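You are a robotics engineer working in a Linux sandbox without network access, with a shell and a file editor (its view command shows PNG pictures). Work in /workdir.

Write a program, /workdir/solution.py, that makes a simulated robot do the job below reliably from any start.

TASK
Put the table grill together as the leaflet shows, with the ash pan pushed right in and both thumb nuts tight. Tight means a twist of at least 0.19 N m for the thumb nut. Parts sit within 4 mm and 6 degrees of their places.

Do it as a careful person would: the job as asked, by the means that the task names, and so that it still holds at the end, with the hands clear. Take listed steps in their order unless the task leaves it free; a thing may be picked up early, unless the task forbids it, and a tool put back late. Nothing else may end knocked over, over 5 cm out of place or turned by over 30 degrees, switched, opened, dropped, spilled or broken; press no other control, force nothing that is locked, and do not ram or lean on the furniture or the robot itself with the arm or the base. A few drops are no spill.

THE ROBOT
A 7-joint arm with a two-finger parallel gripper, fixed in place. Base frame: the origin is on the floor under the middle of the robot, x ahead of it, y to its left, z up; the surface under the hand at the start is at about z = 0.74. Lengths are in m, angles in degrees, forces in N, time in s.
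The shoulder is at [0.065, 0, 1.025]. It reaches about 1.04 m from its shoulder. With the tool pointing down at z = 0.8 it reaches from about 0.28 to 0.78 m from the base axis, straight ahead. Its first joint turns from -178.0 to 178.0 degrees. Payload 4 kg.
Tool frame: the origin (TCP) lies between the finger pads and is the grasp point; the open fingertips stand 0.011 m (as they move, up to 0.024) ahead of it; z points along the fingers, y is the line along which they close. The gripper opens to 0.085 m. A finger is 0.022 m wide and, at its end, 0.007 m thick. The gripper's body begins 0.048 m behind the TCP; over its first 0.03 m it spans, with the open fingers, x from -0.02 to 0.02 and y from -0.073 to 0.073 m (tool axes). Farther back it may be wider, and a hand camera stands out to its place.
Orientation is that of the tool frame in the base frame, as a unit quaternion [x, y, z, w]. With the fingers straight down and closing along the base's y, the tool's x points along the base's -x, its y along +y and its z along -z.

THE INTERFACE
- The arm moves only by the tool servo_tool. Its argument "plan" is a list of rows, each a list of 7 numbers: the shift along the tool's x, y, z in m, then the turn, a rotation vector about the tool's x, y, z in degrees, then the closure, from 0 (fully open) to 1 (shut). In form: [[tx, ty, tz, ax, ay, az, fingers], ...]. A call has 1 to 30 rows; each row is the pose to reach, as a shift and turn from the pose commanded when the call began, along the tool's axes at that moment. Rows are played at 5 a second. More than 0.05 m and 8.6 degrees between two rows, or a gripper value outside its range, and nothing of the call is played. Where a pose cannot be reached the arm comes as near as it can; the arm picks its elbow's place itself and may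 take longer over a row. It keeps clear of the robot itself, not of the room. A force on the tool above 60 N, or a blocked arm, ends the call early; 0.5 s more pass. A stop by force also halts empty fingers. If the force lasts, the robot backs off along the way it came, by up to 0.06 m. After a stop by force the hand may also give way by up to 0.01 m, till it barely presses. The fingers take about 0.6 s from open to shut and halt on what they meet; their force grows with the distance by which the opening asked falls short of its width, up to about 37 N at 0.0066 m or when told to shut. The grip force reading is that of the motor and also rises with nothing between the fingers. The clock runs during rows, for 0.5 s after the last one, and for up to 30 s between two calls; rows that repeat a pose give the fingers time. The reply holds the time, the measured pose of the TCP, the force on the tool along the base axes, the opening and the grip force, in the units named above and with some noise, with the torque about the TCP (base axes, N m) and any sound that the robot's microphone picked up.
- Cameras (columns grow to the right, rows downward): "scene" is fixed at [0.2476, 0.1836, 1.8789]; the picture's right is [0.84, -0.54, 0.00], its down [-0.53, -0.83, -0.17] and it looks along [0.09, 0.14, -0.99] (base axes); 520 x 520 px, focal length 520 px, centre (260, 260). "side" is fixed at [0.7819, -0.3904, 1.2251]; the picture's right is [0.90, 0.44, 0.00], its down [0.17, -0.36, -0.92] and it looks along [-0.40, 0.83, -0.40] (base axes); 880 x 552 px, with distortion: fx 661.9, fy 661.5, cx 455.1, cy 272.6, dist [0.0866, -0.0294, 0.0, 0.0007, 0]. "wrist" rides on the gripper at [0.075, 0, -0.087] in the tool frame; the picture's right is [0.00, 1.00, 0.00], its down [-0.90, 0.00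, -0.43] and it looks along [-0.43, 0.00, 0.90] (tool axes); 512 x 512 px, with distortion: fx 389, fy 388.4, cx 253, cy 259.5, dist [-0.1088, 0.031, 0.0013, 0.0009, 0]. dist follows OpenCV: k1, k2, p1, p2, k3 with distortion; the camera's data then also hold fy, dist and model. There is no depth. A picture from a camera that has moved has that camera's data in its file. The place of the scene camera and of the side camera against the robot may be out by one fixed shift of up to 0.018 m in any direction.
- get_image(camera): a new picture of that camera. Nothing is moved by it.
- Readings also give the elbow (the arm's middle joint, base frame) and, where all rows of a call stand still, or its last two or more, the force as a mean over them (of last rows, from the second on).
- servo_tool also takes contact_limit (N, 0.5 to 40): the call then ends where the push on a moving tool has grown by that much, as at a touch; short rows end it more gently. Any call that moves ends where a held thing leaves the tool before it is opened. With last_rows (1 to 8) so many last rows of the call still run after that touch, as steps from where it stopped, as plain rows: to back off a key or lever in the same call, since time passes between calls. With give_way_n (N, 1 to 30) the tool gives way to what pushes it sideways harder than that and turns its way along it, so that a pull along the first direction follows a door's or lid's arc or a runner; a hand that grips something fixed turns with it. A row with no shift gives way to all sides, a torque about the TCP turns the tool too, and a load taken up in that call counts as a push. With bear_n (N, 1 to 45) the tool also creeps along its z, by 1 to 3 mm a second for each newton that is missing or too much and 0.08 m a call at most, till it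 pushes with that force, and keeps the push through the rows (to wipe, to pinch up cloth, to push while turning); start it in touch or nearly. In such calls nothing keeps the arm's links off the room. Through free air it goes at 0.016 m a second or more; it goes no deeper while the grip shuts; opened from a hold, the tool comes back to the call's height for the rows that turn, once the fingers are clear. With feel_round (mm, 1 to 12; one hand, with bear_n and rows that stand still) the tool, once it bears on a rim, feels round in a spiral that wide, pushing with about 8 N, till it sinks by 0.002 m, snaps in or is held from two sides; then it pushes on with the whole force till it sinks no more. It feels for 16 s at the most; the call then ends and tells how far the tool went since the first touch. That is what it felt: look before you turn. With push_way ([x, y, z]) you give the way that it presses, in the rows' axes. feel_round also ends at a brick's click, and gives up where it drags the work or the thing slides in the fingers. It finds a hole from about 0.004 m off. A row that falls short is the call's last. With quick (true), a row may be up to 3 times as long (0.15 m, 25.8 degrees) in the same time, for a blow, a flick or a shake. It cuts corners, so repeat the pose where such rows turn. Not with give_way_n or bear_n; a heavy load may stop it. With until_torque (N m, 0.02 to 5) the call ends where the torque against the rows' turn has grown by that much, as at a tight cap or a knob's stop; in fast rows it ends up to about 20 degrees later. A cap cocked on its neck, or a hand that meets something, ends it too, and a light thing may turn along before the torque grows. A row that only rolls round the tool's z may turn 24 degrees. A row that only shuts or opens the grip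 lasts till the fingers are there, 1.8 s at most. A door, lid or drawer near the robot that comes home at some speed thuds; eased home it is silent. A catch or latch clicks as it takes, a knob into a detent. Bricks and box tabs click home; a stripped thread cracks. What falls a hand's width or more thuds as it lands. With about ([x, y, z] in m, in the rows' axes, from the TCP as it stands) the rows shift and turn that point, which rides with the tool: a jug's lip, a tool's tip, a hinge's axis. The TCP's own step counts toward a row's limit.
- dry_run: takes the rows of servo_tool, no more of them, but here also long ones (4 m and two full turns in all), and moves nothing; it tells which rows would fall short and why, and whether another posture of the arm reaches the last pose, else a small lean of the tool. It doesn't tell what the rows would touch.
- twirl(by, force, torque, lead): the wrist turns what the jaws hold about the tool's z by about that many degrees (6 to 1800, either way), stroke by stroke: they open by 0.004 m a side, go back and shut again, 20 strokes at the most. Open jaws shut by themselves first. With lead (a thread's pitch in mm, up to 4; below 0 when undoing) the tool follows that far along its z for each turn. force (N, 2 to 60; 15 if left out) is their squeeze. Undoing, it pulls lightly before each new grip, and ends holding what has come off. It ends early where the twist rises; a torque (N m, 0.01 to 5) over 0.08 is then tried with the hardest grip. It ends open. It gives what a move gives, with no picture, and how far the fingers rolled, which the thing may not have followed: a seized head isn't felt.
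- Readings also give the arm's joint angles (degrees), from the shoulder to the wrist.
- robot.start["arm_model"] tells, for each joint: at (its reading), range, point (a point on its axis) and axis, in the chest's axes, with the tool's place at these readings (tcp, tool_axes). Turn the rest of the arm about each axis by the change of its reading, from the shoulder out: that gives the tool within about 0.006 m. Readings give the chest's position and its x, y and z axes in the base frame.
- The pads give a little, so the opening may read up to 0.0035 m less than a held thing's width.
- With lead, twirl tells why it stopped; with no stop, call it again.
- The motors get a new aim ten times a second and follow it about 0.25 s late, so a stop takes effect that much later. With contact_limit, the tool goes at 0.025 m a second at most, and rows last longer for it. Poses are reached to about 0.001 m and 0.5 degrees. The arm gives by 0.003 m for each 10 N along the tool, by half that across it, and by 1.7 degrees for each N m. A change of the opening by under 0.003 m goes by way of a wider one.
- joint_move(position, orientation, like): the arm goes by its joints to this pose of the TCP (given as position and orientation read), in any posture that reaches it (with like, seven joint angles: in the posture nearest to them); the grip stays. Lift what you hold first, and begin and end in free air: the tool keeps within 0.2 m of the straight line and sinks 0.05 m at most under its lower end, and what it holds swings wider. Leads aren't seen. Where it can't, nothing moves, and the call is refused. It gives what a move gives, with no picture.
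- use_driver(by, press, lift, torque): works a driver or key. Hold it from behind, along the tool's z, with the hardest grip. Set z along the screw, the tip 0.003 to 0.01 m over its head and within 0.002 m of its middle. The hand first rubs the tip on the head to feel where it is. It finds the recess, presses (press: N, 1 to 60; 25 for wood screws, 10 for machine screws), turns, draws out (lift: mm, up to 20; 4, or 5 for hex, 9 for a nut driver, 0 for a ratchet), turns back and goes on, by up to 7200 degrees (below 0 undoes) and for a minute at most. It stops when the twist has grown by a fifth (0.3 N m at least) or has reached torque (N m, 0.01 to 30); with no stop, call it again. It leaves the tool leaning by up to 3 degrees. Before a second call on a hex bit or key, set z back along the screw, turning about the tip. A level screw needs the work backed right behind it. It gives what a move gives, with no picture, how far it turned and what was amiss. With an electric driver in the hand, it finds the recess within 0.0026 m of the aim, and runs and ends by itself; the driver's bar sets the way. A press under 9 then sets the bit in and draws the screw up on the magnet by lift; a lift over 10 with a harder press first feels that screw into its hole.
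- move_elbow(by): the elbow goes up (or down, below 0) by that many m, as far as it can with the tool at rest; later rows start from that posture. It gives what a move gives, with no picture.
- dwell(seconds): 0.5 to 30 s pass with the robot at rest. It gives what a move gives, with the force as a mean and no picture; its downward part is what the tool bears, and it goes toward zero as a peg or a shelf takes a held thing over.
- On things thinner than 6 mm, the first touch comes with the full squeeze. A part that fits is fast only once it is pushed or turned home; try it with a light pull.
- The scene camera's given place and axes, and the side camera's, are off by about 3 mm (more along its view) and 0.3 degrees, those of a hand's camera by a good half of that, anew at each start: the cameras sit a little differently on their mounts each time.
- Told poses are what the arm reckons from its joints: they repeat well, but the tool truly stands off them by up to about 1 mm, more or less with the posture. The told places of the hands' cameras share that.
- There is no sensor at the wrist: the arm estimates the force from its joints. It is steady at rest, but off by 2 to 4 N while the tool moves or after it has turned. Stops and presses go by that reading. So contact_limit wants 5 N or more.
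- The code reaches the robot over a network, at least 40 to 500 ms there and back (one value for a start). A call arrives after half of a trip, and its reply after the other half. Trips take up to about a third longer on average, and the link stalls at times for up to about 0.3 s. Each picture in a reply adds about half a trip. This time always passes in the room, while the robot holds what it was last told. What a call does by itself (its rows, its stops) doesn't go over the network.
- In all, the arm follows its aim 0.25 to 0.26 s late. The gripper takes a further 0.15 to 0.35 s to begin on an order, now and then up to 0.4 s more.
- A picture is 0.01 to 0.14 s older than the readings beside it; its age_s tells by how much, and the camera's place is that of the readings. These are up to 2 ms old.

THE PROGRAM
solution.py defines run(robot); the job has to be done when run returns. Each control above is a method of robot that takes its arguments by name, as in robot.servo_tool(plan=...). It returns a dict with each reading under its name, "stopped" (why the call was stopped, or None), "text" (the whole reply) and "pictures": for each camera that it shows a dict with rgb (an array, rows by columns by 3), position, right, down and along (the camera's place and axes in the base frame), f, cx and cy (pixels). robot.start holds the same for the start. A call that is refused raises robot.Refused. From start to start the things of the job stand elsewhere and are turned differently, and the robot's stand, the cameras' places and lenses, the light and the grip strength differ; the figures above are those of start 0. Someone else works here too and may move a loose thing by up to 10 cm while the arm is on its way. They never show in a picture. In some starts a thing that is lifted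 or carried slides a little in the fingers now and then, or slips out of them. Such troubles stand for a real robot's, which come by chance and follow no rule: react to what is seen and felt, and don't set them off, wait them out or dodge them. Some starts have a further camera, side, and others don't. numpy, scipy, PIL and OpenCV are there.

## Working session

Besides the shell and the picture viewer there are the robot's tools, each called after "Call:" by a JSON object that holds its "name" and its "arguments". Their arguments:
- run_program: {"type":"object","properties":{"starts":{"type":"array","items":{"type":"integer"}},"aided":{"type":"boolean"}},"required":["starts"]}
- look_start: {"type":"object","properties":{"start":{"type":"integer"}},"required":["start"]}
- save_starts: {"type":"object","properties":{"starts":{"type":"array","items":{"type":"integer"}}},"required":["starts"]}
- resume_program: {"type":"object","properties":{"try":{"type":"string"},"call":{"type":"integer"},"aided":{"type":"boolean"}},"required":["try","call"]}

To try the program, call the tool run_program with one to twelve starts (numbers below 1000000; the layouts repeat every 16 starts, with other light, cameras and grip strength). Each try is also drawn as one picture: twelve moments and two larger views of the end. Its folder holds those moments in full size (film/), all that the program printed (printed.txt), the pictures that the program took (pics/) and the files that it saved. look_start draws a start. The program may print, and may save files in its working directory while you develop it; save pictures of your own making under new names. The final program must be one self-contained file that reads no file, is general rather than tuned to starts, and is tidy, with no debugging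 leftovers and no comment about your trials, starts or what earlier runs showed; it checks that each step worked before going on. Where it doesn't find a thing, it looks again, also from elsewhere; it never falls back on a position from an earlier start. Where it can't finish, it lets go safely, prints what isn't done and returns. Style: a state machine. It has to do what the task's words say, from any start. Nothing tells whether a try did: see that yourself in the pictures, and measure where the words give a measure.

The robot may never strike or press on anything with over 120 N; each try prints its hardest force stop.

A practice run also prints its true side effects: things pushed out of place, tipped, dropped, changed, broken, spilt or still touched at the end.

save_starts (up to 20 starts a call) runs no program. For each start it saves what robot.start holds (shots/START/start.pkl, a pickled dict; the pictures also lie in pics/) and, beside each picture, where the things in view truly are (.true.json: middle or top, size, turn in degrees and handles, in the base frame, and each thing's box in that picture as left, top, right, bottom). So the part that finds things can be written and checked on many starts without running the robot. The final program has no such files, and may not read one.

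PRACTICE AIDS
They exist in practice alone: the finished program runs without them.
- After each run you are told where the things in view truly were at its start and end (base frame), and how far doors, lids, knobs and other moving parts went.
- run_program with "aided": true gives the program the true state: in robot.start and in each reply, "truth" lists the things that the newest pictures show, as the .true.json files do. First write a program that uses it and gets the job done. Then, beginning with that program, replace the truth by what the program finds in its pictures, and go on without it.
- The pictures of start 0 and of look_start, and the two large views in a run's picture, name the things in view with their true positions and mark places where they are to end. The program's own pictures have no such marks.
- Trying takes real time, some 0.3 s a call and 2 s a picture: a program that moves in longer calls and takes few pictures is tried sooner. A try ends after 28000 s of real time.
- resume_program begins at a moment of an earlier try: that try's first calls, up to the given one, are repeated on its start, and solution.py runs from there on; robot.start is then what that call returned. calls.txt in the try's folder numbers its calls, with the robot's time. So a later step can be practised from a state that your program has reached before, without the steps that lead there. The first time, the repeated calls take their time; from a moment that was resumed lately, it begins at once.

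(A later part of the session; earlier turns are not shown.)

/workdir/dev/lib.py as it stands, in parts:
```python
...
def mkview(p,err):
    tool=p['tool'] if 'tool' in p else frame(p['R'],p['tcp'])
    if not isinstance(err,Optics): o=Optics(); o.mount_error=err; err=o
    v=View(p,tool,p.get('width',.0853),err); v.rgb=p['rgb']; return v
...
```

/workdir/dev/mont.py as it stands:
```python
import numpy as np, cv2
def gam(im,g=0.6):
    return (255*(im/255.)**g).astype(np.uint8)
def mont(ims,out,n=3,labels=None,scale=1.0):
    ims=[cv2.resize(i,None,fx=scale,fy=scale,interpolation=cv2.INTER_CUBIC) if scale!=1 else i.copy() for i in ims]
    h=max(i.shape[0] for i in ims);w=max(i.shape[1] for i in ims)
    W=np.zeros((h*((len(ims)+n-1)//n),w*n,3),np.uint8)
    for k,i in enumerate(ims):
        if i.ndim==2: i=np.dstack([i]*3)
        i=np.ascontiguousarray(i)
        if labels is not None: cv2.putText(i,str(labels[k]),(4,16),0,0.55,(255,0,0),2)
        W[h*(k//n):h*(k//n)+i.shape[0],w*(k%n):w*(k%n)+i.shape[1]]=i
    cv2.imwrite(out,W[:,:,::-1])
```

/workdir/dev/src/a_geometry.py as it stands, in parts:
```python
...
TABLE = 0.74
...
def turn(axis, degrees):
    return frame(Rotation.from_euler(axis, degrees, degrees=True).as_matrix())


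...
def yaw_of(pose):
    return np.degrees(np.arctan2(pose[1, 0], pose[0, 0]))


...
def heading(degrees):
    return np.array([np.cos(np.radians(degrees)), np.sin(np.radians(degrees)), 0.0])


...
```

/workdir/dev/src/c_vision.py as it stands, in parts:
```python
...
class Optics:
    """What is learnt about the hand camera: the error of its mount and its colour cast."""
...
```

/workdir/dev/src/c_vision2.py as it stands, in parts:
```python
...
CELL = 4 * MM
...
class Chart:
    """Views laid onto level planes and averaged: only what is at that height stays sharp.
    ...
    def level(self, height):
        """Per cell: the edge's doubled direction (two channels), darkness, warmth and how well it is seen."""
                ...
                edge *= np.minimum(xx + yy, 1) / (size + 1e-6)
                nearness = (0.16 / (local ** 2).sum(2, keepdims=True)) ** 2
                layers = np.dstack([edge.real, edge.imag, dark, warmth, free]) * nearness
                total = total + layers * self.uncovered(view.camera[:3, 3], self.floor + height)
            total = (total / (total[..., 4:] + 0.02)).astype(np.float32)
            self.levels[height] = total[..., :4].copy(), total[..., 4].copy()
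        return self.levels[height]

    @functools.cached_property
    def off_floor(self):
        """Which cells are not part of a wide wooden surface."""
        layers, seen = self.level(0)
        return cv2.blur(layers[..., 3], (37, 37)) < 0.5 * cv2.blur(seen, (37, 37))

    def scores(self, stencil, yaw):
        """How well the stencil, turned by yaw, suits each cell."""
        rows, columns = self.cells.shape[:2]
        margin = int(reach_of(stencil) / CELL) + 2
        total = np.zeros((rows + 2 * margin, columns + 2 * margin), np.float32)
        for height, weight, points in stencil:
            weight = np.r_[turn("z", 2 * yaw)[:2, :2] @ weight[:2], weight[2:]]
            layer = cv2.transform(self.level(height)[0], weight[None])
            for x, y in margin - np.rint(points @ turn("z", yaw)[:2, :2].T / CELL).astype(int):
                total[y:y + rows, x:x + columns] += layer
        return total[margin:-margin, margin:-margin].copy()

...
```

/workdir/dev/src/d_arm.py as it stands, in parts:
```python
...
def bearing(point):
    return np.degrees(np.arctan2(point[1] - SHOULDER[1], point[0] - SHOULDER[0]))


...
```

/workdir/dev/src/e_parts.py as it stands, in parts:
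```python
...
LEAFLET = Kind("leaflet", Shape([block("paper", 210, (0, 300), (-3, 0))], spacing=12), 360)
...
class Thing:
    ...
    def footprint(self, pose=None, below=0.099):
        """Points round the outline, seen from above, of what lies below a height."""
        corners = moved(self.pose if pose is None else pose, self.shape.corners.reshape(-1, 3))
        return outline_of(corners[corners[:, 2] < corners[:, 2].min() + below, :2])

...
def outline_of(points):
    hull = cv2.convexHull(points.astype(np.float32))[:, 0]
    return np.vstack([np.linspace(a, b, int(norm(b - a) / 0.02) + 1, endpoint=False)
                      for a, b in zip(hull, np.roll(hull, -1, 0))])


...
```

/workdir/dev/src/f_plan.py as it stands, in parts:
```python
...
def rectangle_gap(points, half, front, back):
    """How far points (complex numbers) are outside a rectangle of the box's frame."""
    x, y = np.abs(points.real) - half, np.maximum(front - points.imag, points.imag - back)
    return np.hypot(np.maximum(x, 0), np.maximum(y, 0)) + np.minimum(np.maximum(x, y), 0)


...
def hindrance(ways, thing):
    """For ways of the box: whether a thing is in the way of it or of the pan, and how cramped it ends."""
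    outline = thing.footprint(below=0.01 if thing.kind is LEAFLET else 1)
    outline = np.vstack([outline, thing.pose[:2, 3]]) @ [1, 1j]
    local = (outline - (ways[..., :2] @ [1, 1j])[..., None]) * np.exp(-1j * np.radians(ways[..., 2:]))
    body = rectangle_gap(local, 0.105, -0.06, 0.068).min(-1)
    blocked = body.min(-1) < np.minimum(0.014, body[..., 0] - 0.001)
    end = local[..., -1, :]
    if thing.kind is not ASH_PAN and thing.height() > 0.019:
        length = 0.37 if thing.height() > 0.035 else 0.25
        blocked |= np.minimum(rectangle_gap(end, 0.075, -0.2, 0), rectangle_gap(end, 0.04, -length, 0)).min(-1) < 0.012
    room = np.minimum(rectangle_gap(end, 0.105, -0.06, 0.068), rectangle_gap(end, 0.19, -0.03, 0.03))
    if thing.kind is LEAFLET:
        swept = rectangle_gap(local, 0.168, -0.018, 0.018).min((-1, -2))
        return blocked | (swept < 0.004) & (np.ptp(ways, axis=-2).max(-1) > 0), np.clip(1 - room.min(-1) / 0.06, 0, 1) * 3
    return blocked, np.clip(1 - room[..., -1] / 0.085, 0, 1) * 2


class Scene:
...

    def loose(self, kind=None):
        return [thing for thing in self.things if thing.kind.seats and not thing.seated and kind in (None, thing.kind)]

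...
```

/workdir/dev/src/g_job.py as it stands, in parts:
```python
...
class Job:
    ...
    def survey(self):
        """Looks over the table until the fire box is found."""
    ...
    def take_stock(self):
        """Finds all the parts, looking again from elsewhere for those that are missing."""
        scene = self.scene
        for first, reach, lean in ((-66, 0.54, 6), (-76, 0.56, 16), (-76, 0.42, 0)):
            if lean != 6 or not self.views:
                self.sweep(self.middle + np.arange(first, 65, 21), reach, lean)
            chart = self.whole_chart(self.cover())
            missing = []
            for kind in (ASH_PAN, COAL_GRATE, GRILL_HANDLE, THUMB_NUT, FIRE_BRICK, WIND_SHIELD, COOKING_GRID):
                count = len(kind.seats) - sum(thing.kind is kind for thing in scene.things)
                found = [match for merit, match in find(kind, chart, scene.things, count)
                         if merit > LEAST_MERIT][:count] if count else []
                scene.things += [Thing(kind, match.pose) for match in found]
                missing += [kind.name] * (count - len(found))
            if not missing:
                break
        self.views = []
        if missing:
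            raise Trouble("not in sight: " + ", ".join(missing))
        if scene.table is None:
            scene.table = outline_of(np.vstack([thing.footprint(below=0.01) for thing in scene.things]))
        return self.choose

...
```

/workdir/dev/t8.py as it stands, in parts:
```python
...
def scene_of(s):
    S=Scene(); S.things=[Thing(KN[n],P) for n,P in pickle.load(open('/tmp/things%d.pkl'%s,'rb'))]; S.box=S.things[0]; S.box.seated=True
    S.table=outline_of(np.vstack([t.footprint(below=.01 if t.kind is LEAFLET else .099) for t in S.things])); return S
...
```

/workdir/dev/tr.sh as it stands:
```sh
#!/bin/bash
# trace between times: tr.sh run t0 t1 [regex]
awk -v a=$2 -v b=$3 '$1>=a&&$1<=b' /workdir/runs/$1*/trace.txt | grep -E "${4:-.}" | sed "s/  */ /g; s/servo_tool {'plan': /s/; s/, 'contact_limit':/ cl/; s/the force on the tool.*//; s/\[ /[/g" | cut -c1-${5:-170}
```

```bash
cd /workdir/dev; ./tr.sh 009_start40 105 182 "#|view|STATE|PRINT" 170; ./tr.sh 009_start34 114 150 "#|view|STATE|PRINT" 170
```

```text
 105.1 #32 s6} p [414.8 318.9 799.4] F [-2.3 -1.7 -5.1] w69.9 q [-48 98 53 120] | 
 105.1 view 12 TRUE grill handle [0.384, 0.308, 0.789] 21.0 0 [0.777, 0.801] mine [388.5 317.6 789.3]
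 105.1 STATE set_aside handle place None grip (0, 70)
 108.0 #34 move_elbow {'by': 0.2} p [414.7 318.9 799.2] F [-2.1 -2.4 -4. ] w69.9 q [-19 99 42 142] | out of reach, approached as far as the arm can: row 1
 114.8 #35 s30} p [255.6 434.5 829.7] F [-7.6 -2.5 -4.3] w69.9 q [22 98 48 -1] | 
 116.6 #36 s6} p [247.1 438.3 791.9] F [-6.5 -1.7 -4. ] w69.9 q [23 99 43 -8] | 
 116.6 view 13 TRUE grill handle [0.273, 0.46, 0.782] -140.0 0 [0.77, 0.794] mine [265.2 450.4 781.9]
 118.0 #38 s3} p [246.1 437.9 774.3] F [-8.3 -2.6 -3.6] w69.9 q [22 101 40 -7] | 
 120.1 #39 s7 cl 6.0} p [246.3 438.4 762.1] F [1.6 0.4 2.4] w69.9 q [21 100 39 -7] | 
 121.3 #40 s1} p [246. 437.5 760.1] F [-0.2 -2.2 -0.1] w85.2 q [21 101 39 -6] | 
 123.1 #41 s6} p [245.6 437.8 820.5] F [0.6 -0.9 -2.4] w85.2 q [25 99 47 -8] | 
 123.1 STATE choose handle place None grip (0, 70)
 123.1 STATE arrange handle place None grip (0, 70)
 123.1 STATE slide_box handle place None grip (0, 14)
 126.0 #42 s1} p [245.7 437.8 820.4] F [1.6 -1.1 -2.2] w35.7 q [25 99 47 -8] | 
 130.5 #43 s19} p [450.8 402.8 908.3] F [5.2 0.7 0.1] w35.7 q [4 73 66 88] | 
 130.5 view 14 TRUE grill fire box [0.493, 0.441, 0.801] 132.0 0 [0.74, 0.863] mine [496.7 444.5 801. ]
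 133.9 #45 s3} p [450.6 402.9 888.3] F [2.8 1.1 -2.8] w35.7 q [4 75 64 88] | 
 137.3 #46 s13 cl 7.0} p [450.7 403.6 840.6] F [1.7 -1.7 3.6] w35.7 q [3 78 57 88] | stopped in row 13: 
 137.3 PRINT slide_box: the fingers met something
 137.3 STATE recover fire box place None grip (0, 14)
 139.0 #47 s5} p [450.1 403.7 890.7] F [1.6 -2.5 2.6] w35.7 q [3 75 64 87] | 
 139.0 STATE seek_box fire box place None grip (0, 14)
 140.4 #48 s4} p [450.6 403.4 920.8] F [-0.2 -1.3 1.1] w35.7 q [2 72 68 87] | 
 143.6 #49 s13} p [480.1 452.1 1064.9] F [0. -2.6 2.9] w35.7 q [8 41 93 61] | 
 143.6 view 15 TRUE grill fire box [0.493, 0.441, 0.801] 132.0 0 [0.74, 0.863] mine [496.6 444.3 801. ]
 143.6 STATE choose fire box place None grip (0, 14)
 143.6 STATE arrange fire box place None grip (0, 14)
 143.6 STATE slide_box fire box place None grip (0, 14)
 148.9 #51 s1} p [480. 452.1 1064.9] F [0.8 -1.8 2.5] w35.7 q [8 41 93 61] | 
 152.2 #52 s13} p [451.4 402.9 908.1] F [1.5 -1.3 4.8] w35.7 q [2 73 66 87] | 
 152.2 view 16 TRUE grill fire box [0.493, 0.441, 0.801] 132.0 0 [0.74, 0.863] mine [496.7 444.5 801. ]
 155.7 #54 s3} p [449.3 403.5 888.4] F [-0.5 -0.7 3.7] w35.7 q [2 75 63 87] | 
 158.9 #55 s13 cl 7.0} p [450.5 402.9 838. ] F [2.4 -1.7 -0.3] w35.7 q [3 78 56 88] | 
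 160.1 #56 s1} p [449.8 402.4 839.2] F [-0.4 -1.5 0. ] w14.1 q [3 78 57 88] | 
 166.7 #57 s30} p [375.1 421.5 840.3] F [-3. -4.6 -7. ] w22.8 q [15 86 54 40] | 
 173.3 #58 s30} p [433.4 476.5 842.6] F [1. 2.3 -11.1] w31.2 q [35 69 66 -25] | 
 175.5 #59 s8} p [444.9 474.2 843. ] F [2.1 0.4 -5.8] w32.4 q [38 66 70 -39] | 
 176.6 #60 s2} p [445. 474.2 843.1] F [2. -0.2 -2. ] w32.4 q [38 66 70 -39] | 
 177.9 #61 s1} p [441.8 473.3 842.1] F [-0.6 -0.8 0.9] w36.3 q [38 66 70 -41] | 
 179.7 #62 s6} p [441.7 473.9 941.9] F [-2.7 -2. 0.6] w36.3 q [40 57 83 -44] | 
 179.7 view 17 TRUE grill fire box [0.467, 0.422, 0.801] 27.0 0 [0.74, 0.863] mine [435.9 415.7 801. ]
 179.7 STATE arrange fire box place None grip (0, 14)
 179.7 PRINT arrange: there is no place for the fire box
 179.7 STATE recover fire box place None grip (0, 14)
 114.0 #39 s6} p [199.5 406.2 820.3] F [-0.9 1.1 -3.1] w85.1 q [3 108 39 -128] | 
 114.0 STATE choose handle place None grip (0, 70)
 114.0 STATE arrange handle place None grip (0, 70)
 114.0 STATE slide_box handle place None grip (0, 14)
 116.4 #40 s1} p [199.4 406.7 819.9] F [-1.7 1.1 -2.1] w35.8 q [3 108 39 -128] | 
 123.1 #41 s30} p [355.8 494. 908.9] F [-1.9 1.2 -0.9] w35.8 q [-39 68 73 45] | 
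 124.4 #42 s3} p [364.5 497.4 908.9] F [-1.9 0.9 -2. ] w35.8 q [-41 67 74 54] | 
 124.4 view 14 TRUE grill fire box [0.407, 0.536, 0.801] 132.0 0 [0.74, 0.863] mine [410.4 539.2 801. ]
 128.4 #44 s3} p [364.4 497.1 888.3] F [-1.2 1.1 0.4] w35.8 q [-40 68 71 53] | 
 131.7 #45 s13 cl 7.0} p [364.7 497.2 838.2] F [-0.2 -0.7 0.4] w35.8 q [-38 71 66 52] | 
 132.8 #46 s2} p [364.7 497.2 838.6] F [-0.4 -1.1 -0.8] w35.8 q [-39 72 65 51] | 
 133.8 #47 s2} p [363.5 497.2 838.8] F [-0.4 -0.6 -1.3] w35.8 q [-39 72 65 52] | 
 134.9 #48 s2} p [364.7 497.5 838.7] F [-1. -0.2 -1.1] w35.8 q [-38 71 66 52] | 
 136.2 #49 s1} p [364.9 497.7 838.8] F [-1. -0.1 -0.9] w14.1 q [-38 71 66 52] | 
 142.8 #50 s30} p [324.6 424.7 841.3] F [0.8 11.8 -7. ] w22.4 q [-24 92 51 -9] | 
 143.7 #51 s1} p [324.6 418. 841.4] F [-2. 10.9 -8.7] w22.1 q [-23 92 52 -11] | 
 144.8 #52 s2} p [324.6 417.7 841.4] F [-2.3 8.8 -5.1] w22.1 q [-23 92 52 -11] | 
 146.5 #53 s1} p [324.5 417.6 841.6] F [-0.7 0.3 -2. ] w35.5 q [-23 92 52 -11] | 
 148.4 #54 s6} p [327. 412.9 941.1] F [0.2 0.6 -2.7] w35.5 q [-25 84 67 -10] | 
 148.4 view 15 TRUE grill fire box [0.382, 0.411, 0.801] 81.0 0 [0.74, 0.863] mine [377.2 388.7 801. ]
 148.4 STATE arrange fire box place None grip (0, 14)
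 148.4 STATE plan_step fire box place None grip 
 148.4 STATE fetch ash pan place 0 grip 
```

View /workdir/runs/009_start40/film.png

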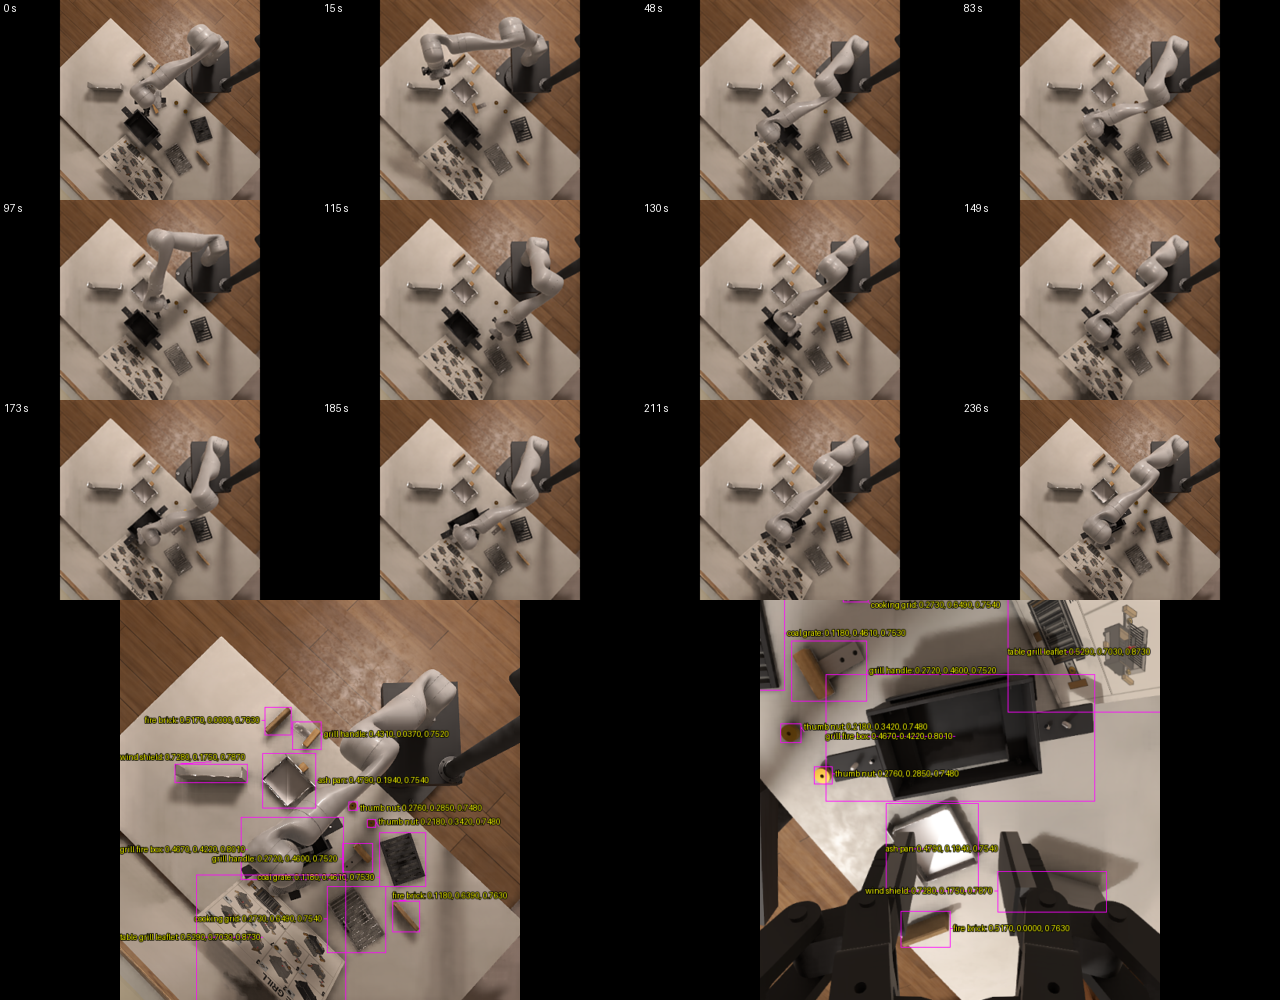

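```bash
cd /workdir/dev; cat lib.py logs.py t8.py t6.py dbg.py; ls; ls ../shots/0 ../shots | head -40
```

```text
import sys,glob,pickle,time
sys.path.insert(0,'/workdir/dev')
for _f in sorted(glob.glob('/workdir/dev/src/*.py')): exec(compile(open(_f).read(),_f,'exec'))
from mont import *
from logs import *
np.set_printoptions(precision=2,suppress=True,linewidth=170)
def mkview(p,err):
    tool=p['tool'] if 'tool' in p else frame(p['R'],p['tcp'])
    if not isinstance(err,Optics): o=Optics(); o.mount_error=err; err=o
    v=View(p,tool,p.get('width',.0853),err); v.rgb=p['rgb']; return v
def draw(view,shape,pose,blockers=(),size=600,g=.7,pad=20,full=False):
    e=Edges(view,shape,pose,pose,blockers,2); U=e.pixels
    if len(U)==0 or full: x0=y0=0;x1=y1=511
    else: x0,y0=np.clip(U.min(0)-pad,0,511).astype(int); x1,y1=np.clip(U.max(0)+pad,0,511).astype(int)
    s=size/max(x1-x0,y1-y0)
    im=cv2.resize(gam(view.rgb[y0:y1,x0:x1],g),None,fx=s,fy=s,interpolation=cv2.INTER_CUBIC)
    if len(U):
      o,c=e.nearest()
      for u,ee,ww in zip(U,o,c):
        q=((u-[x0,y0]+.5)*s-.5)*16; cv2.circle(im,(int(q[0]),int(q[1])),14,(0,255,0) if abs(ee)<.9 and ww>0.1 else (255,0,0),-1,cv2.LINE_AA,4)
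    return im
def xyy(P): return np.r_[P[:2,3]*1e3,(P[2,3]-TABLE)*1e3,yaw_of(P)]
import pickle,glob
def survey(s):
    f=glob.glob('/workdir/runs/00[56]_start%d/log.pkl'%s)[0]
    return pickle.load(open(f,'rb'))
def truth(s):
    import json
    T={}
    for f in glob.glob('/workdir/shots/%d/pics/*.true.json'%(s%16)):
        j=json.load(open(f)); j=j if isinstance(j,list) else j.get('things',j)
        for t in j: T[(t['name'],tuple(t['centre']) if 'centre' in t else None)]=t
    return list(T.values())
from t6 import *
KN={k.name:k for k in STEPS+[BOX,LEAFLET]}
def scene_of(s):
    S=Scene(); S.things=[Thing(KN[n],P) for n,P in pickle.load(open('/tmp/things%d.pkl'%s,'rb'))]; S.box=S.things[0]; S.box.seated=True
    S.table=outline_of(np.vstack([t.footprint(below=.01 if t.kind is LEAFLET else .099) for t in S.things])); return S
def plot(S,way=None,old=None):
    im=np.full((420,560,3),255,np.uint8); b=bearing(S.box.pose[:3,3]) if old is None else old
    R=turn('z',90-b)[:2,:2]
    def px(p): q=(p-SHOULDER[:2])@R.T; return np.c_[280+q[:,0]*420,470-q[:,1]*420].astype(np.int32)
    cv2.polylines(im,[px(S.table)],True,(200,200,200)); cv2.circle(im,(280,470),int(.71*420),(200,200,255))
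    for t in S.things:
        for c in moved(t.pose,t.shape.corners): cv2.polylines(im,[px(cv2.convexHull(c[:,:2].astype(np.float32))[:,0])],True,(0,0,0))
    if way is not None:
        P=level_poses(way)[-1]
        for c in list(moved(P,FIRE_BOX.corners))+list(moved(P@seat(0,-142,0),PAN.corners)): cv2.polylines(im,[px(cv2.convexHull(c[:,:2].astype(np.float32))[:,0])],True,(255,0,0))
    return im
if __name__=='__main__':
  for k in []:
    for i in range(len(k.seats)): print(k.name,i,len(seatings(k,i)),'of',len(k.fitting)*360//k.turns,[(k.fitting.index(g),round(yaw_of(p))) for g,p in seatings(k,i)][:14])
  ims=[]
  for s in map(int,sys.argv[1:]):
    S=scene_of(s); t=time.time(); way,grip,bl=S.box_plan(); o='%d %.1fs move %s grip %s blockers %s |'%(s,time.time()-t,(way[-1]-way[0])*[100,100,1],BOX.grips.index(grip) if grip else None,[b.kind.name for b in bl])
    ims.append(plot(S,way)); S.box.pose=level_poses(way)[-1]
    for b in bl: b.pose=raised(b.pose,-1)
    for k in STEPS:
        for i in range(len(k.seats)):
            th=S.loose(k)[0]; pr=S.usable_grips(th,i)
            if th in bl: o+=' moved'
            elif not pr: o+=' NOSEAT(%s)'%k.name
            else:
                p=S.pickup(th,list(pr),pr)
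                if p: o+=' %s:%.1f%s'%(k.name[-4:],p[0],'r%d'%p[3] if p[3] else '')
                else:
                    p=S.pickup(th,k.grips)
                    if not p: o+=' NOPICK(%s r%.2f)'%(k.name,radius(th.pose[:3,3]))
                    else: 
                        sp=S.free_spot(th,inv(p[1].pose),p[1].opening,list(pr)); o+=' %s:STAGE(l%d r%d %s)'%(k.name[-4:],p[1].lean,p[3],'NOSPOT' if sp is None else '%.2f'%norm(sp[:2,3]-th.pose[:2,3]))
            th.seated=True; th.pose=S.box.pose@k.seats[i]
    print(o,round(time.time()-t),flush=True)
  mont(ims,'/tmp/m0.png',4,labels=sys.argv[1:],scale=.85)
from t3 import *
N={'grill fire box':BOX,'ash pan':ASH_PAN,'coal grate':COAL_GRATE,'cooking grid':COOKING_GRID,'wind shield':WIND_SHIELD,'fire brick':FIRE_BRICK,'grill handle':GRILL_HANDLE,'thumb nut':THUMB_NUT}
RN={v:k for k,v in N.items()}
if __name__=='__main__':
  for s in map(int,sys.argv[1:]):
    L=survey(s); T=truths(L); err=np.zeros(6); V=[mkview(p,err) for p in L[:-1]]
    sc=L[-1]; c=sc['position']+sc['along']*(TABLE-sc['position'][2])/sc['along'][2]; b0=bearing(c)
    o='== %d %s '%(s,np.round([min(bearing(P[:3,3])-b0 for v in T.values() for P in v),bearing(T['grill fire box'][0][:3,3])-b0,max(bearing(P[:3,3])-b0 for v in T.values() for P in v)]))
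    V=[v for v in V if abs(bearing(v.tool[:3,3])-b0+10)<75]
    pts=np.array([SHOULDER[:2]+r*heading(b0+a)[:2] for r in (.25,.98) for a in range(-65,66,5)])
    t=time.time(); C=Chart(V,pts.min(0),pts.max(0)); things=[]
    for kind in (BOX,LEAFLET,ASH_PAN,COAL_GRATE,GRILL_HANDLE,THUMB_NUT,FIRE_BRICK,WIND_SHIELD,COOKING_GRID):
        if kind is LEAFLET:
            r=C.search(leaflet_stencil(),3); o+='\n leaflet '+' '.join('%.2f r%.2f b%.0f y%.0f;'%(sc,radius(P[:3,3]),bearing(P[:3,3])-b0,wrap(yaw_of(P)-b0+90)) for sc,P in r)+'\n'
            things.append(Thing(LEAFLET,r[0][1]@LEAFLET_LEAN)); continue
        cnt=max(1,len(kind.seats)); F=find(kind,C,things,cnt); o+=' | '+kind.name[-4:]
        for k,(merit,m) in enumerate(F[:cnt+1]):
            Q=min(T[RN[kind]],key=lambda Q:norm(Q[:2,3]-m.pose[:2,3])); d=norm(Q[:2,3]-m.pose[:2,3])*1e3; a=abs(wrap((yaw_of(m.pose)-yaw_of(Q))*360/kind.turns))*kind.turns/360*(kind is not THUMB_NUT)
            o+=' %s%.2f/%.2f'%('' if d<7 and a<5 else '(' if k>=cnt else 'BAD(%d,%d)'%(d,a),merit,m.quality)
        if len(F)<cnt: o+=' MISSING'
        things+=[Thing(kind,m.pose) for _,m in F[:cnt]]
        if kind is BOX:
            vs=[v for v in V if v.sees(things[0].pose,FIRE_BOX.points).mean()>.3]
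            for _ in range(2): m=Match(FIRE_BOX,things[0].pose,vs,spread(2,2,0,0,0,1),mount_spread=spread(2,2,2.5,.2,.2,.2)); things[0].pose=m.pose
            m2=Match(FIRE_BOX,things[0].pose@turn('z',180),vs,spread(2,2,0,0,0,1))
            o+=' cal %.2f flip %.2f %s %s'%(m.quality,m2.quality,err[:3]*1e3,np.degrees(err[3:])); C.levels={}
    pickle.dump([(t.kind.name,t.pose) for t in things],open('/tmp/things%d.pkl'%s,'wb'))
    print(o,round(time.time()-t),flush=True)
from lib import *
SH={'box':FIRE_BOX,'pan':PAN,'brick':BRICK,'grate':GRATE,'handle':HANDLE,'nut':NUT,'shield':SHIELD,'grid':GRID}
def load(run):
    return pickle.load(open(glob.glob('/workdir/runs/%s*/dbg.pkl'%run)[-1],'rb'))
def view(D,i,err=None):
    p=dict(D['views'][i]); p['rgb']=cv2.imdecode(p['png'],1); return mkview(p,p['err'].copy() if err is None else err)
def show(D,k,full=True,size=620,pose=None):
    m=D['matches'][k]; v=view(D,m['views'][0],m['err'])
    return draw(v,SH[m['shape']],m['pose'] if pose is None else pose,[(SH[a],b) for a,b in m['blockers']],size=size,full=full)
if __name__=='__main__':
    ims=[];lab=[]
    for a in sys.argv[1:]:
        if '_' in a: D=load(a); continue
        lab.append(a)
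        ims.append(cv2.resize(gam(view(D,int(a[1:])).rgb,.7),(620,620),interpolation=cv2.INTER_CUBIC) if a[0]=='v' else show(D,int(a[1:]),False) if a[0]=='z' else show(D,int(a)))
    mont(ims,'/tmp/m0.png',3 if len(ims)!=4 else 2,labels=lab,scale=1 if len(ims)<7 else .8)
build.py
cam.py
dbg.py
err0.pkl
explib.py
fitbox.py
fitparts.py
lib.py
log0.pkl
log1.pkl
logs.py
meas.py
mont.py
pfit.py
src
t.py
t1.py
t2.py
t3.py
t4.py
t5.py
t6.py
t7.py
t8.py
tl.sh
tr.sh
tune.py
vbox.pkl
vbox2.pkl
x_debug.py
x_exp.py
x_survey.py
z.py
../shots:
0
1
10
11
12
13
14
15
2
3
4
5
6
7
8
9

../shots/0:
pics
start.pkl
```

```bash
cd /workdir/dev; ls /tmp/things*.pkl; cat mont.py; grep -n "def truths" -A14 t3.py; cat > z.py <<'EOF'
from lib import *
from PIL import Image
ims=[np.array(Image.open('/workdir/shots/%d/pics/'%s+[f for f in sorted(__import__('os').listdir('/workdir/shots/%d/pics'%s)) if f.endswith('scene.png')][0]).convert('RGB')) for s in range(16)]
mont(ims,'/tmp/m0.png',4,labels=[str(s) for s in range(16)],scale=.75)
EOF
python3 z.py
```

```text
/tmp/things16.pkl
/tmp/things17.pkl
/tmp/things18.pkl
/tmp/things19.pkl
/tmp/things20.pkl
/tmp/things21.pkl
/tmp/things22.pkl
/tmp/things23.pkl
/tmp/things24.pkl
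/tmp/things25.pkl
/tmp/things26.pkl
/tmp/things27.pkl
/tmp/things28.pkl
/tmp/things29.pkl
/tmp/things30.pkl
/tmp/things31.pkl
import numpy as np, cv2
def gam(im,g=0.6):
    return (255*(im/255.)**g).astype(np.uint8)
def mont(ims,out,n=3,labels=None,scale=1.0):
    ims=[cv2.resize(i,None,fx=scale,fy=scale,interpolation=cv2.INTER_CUBIC) if scale!=1 else i.copy() for i in ims]
    h=max(i.shape[0] for i in ims);w=max(i.shape[1] for i in ims)
    W=np.zeros((h*((len(ims)+n-1)//n),w*n,3),np.uint8)
    for k,i in enumerate(ims):
        if i.ndim==2: i=np.dstack([i]*3)
        i=np.ascontiguousarray(i)
        if labels is not None: cv2.putText(i,str(labels[k]),(4,16),0,0.55,(255,0,0),2)
        W[h*(k//n):h*(k//n)+i.shape[0],w*(k%n):w*(k%n)+i.shape[1]]=i
    cv2.imwrite(out,W[:,:,::-1])
3:def truths(L):
4-    T={}
5-    for p in L:
6-        for t in p['truth'] or []:
7-            if t['name'] in K:
8-                P=on_table(*t['centre'][:2],t['yaw'])@shift(y=-.0045*(t['name']=='grill fire box'))
9-                T.setdefault(t['name'],[])
10-                if all(norm(P[:2,3]-Q[:2,3])>.02 for Q in T[t['name']]): T[t['name']].append(P)
11-    return T
12-if __name__=='__main__':
13-  for s in map(int,sys.argv[1:]):
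14-    L=survey(s); T=truths(L); err=np.zeros(6); V=[mkview(p,err) for p in L[:-1]]
15-    sc=L[-1]; c=sc['position']+sc['along']*(TABLE-sc['position'][2])/sc['along'][2]; b0=bearing(c)
16-    print('==',s,'bearings rel',np.round([min(bearing(P[:3,3])-b0 for v in T.values() for P in v),bearing(T['grill fire box'][0][:3,3])-b0,max(bearing(P[:3,3])-b0 for v in T.values() for P in v)]))
17-    V=[v for v in V if abs(bearing(v.tool[:3,3])-b0+10)<75]
```

View /tmp/m0.png

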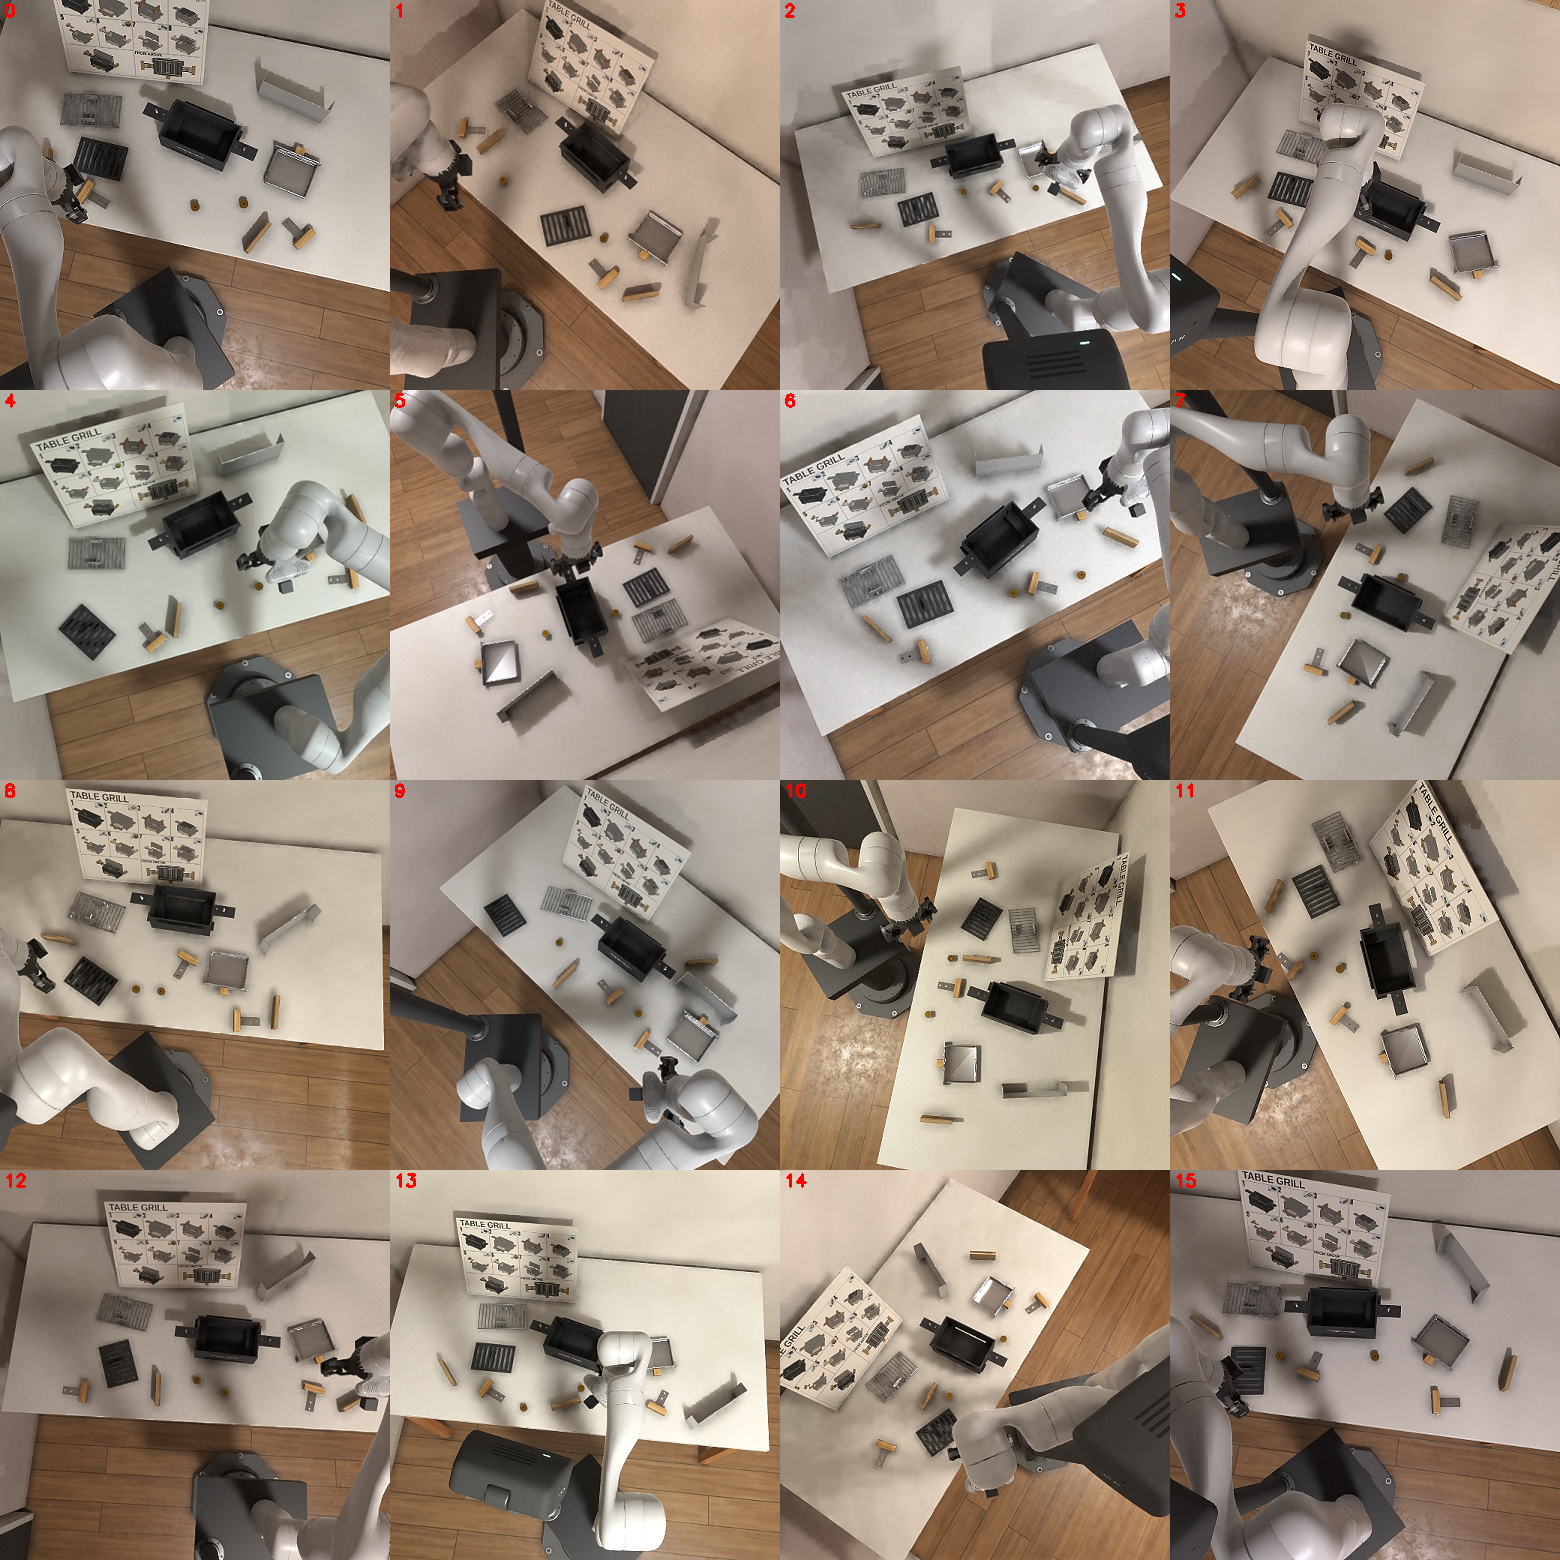

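```bash
cd /workdir/dev
python3 - <<'EOF'
import re
p='src/f_plan.py'; s=open(p).read()
s=s.replace('''        swept = rectangle_gap(local, 0.168, -0.018, 0.018).min((-1, -2))
        return blocked | (swept < 0.004) & (np.ptp(ways, axis=-2).max(-1) > 0), np.clip(1 - room.min(-1) / 0.06, 0, 1) * 3
''','''        brackets = rectangle_gap(local, 0.168, -0.018, 0.018).min(-1)
        blocked |= brackets.min(-1) < np.minimum(0.004, brackets[..., 0] - 0.001)
        return blocked, np.clip(1 - room.min(-1) / 0.06, 0, 1) * 3
''')
s=s.replace('''    def loose(self, kind=None):''','''    def outline_table(self, chart):
        """The table is sure to be under all things, and between them where no floor is seen."""
        points = np.vstack([thing.footprint(below=0.01) for thing in self.things])
        for leaflet in (thing for thing in self.things if thing.kind is LEAFLET):
            axes = turn("z", yaw_of(leaflet.pose))[:2, :2]
            cells, spans = chart.cells[chart.bare], points @ axes
            inside = ((cells @ axes > spans.min(0)) & (cells @ axes < spans.max(0))).all(1)
            points = np.vstack([points, cells[inside]])
        self.table = outline_of(points)

    def loose(self, kind=None):''')
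open(p,'w').write(s)
p='src/c_vision2.py'; s=open(p).read()
s=s.replace('''    def scores(self, stencil, yaw):''','''    @functools.cached_property
    def bare(self):
        """Which cells are seen to be bare table, with some room round them."""
        layers, seen = self.level(0)
        return cv2.erode(seen - layers[..., 2] - layers[..., 3], np.ones((13, 13))) > 0.6

    def scores(self, stencil, yaw):''')
open(p,'w').write(s)
p='src/g_job.py'; s=open(p).read()
s=s.replace('''            scene.table = outline_of(np.vstack([thing.footprint(below=0.01) for thing in scene.things]))''','''            scene.outline_table(chart)''')
open(p,'w').write(s)
EOF
cat > z.py <<'EOF'
from t8 import *
ims=[]
for s in range(16,32):
    L=survey(s); o=Optics(); V=[mkview(p,o) for p in L[:-1]]
    sc=L[-1]; c=sc['position']+sc['along']*(TABLE-sc['position'][2])/sc['along'][2]; b0=bearing(c)
    V=[v for v in V if abs(bearing(v.tool[:3,3])-b0+5)<70]
    corners=[v.tool[:2,3]+0.42*heading(a)[:2] for v in V for a in range(0,360,90)]
    C=Chart(V,np.min(corners,0),np.max(corners,0)); S=scene_of(s); old=S.table; S.outline_table(C)
    pickle.dump(S.table,open('/tmp/table%d.pkl'%s,'wb'))
    l,seen=C.level(0); im=np.dstack([seen-l[...,2],seen-l[...,2]-.5*l[...,3],seen-l[...,2]-l[...,3]]).clip(0,1)*200; im[C.bare]+=50; im=im.astype(np.uint8).copy()
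    for T,c in((old,(0,0,255)),(S.table,(255,0,0))): cv2.polylines(im,[((T-C.low)/CELL).astype(np.int32)],True,c)
    ims.append(im)
mont(ims,'/tmp/m0.png',4,labels=list(range(16)),scale=.9)
EOF
python3 z.py
```

```text
(no output)
```

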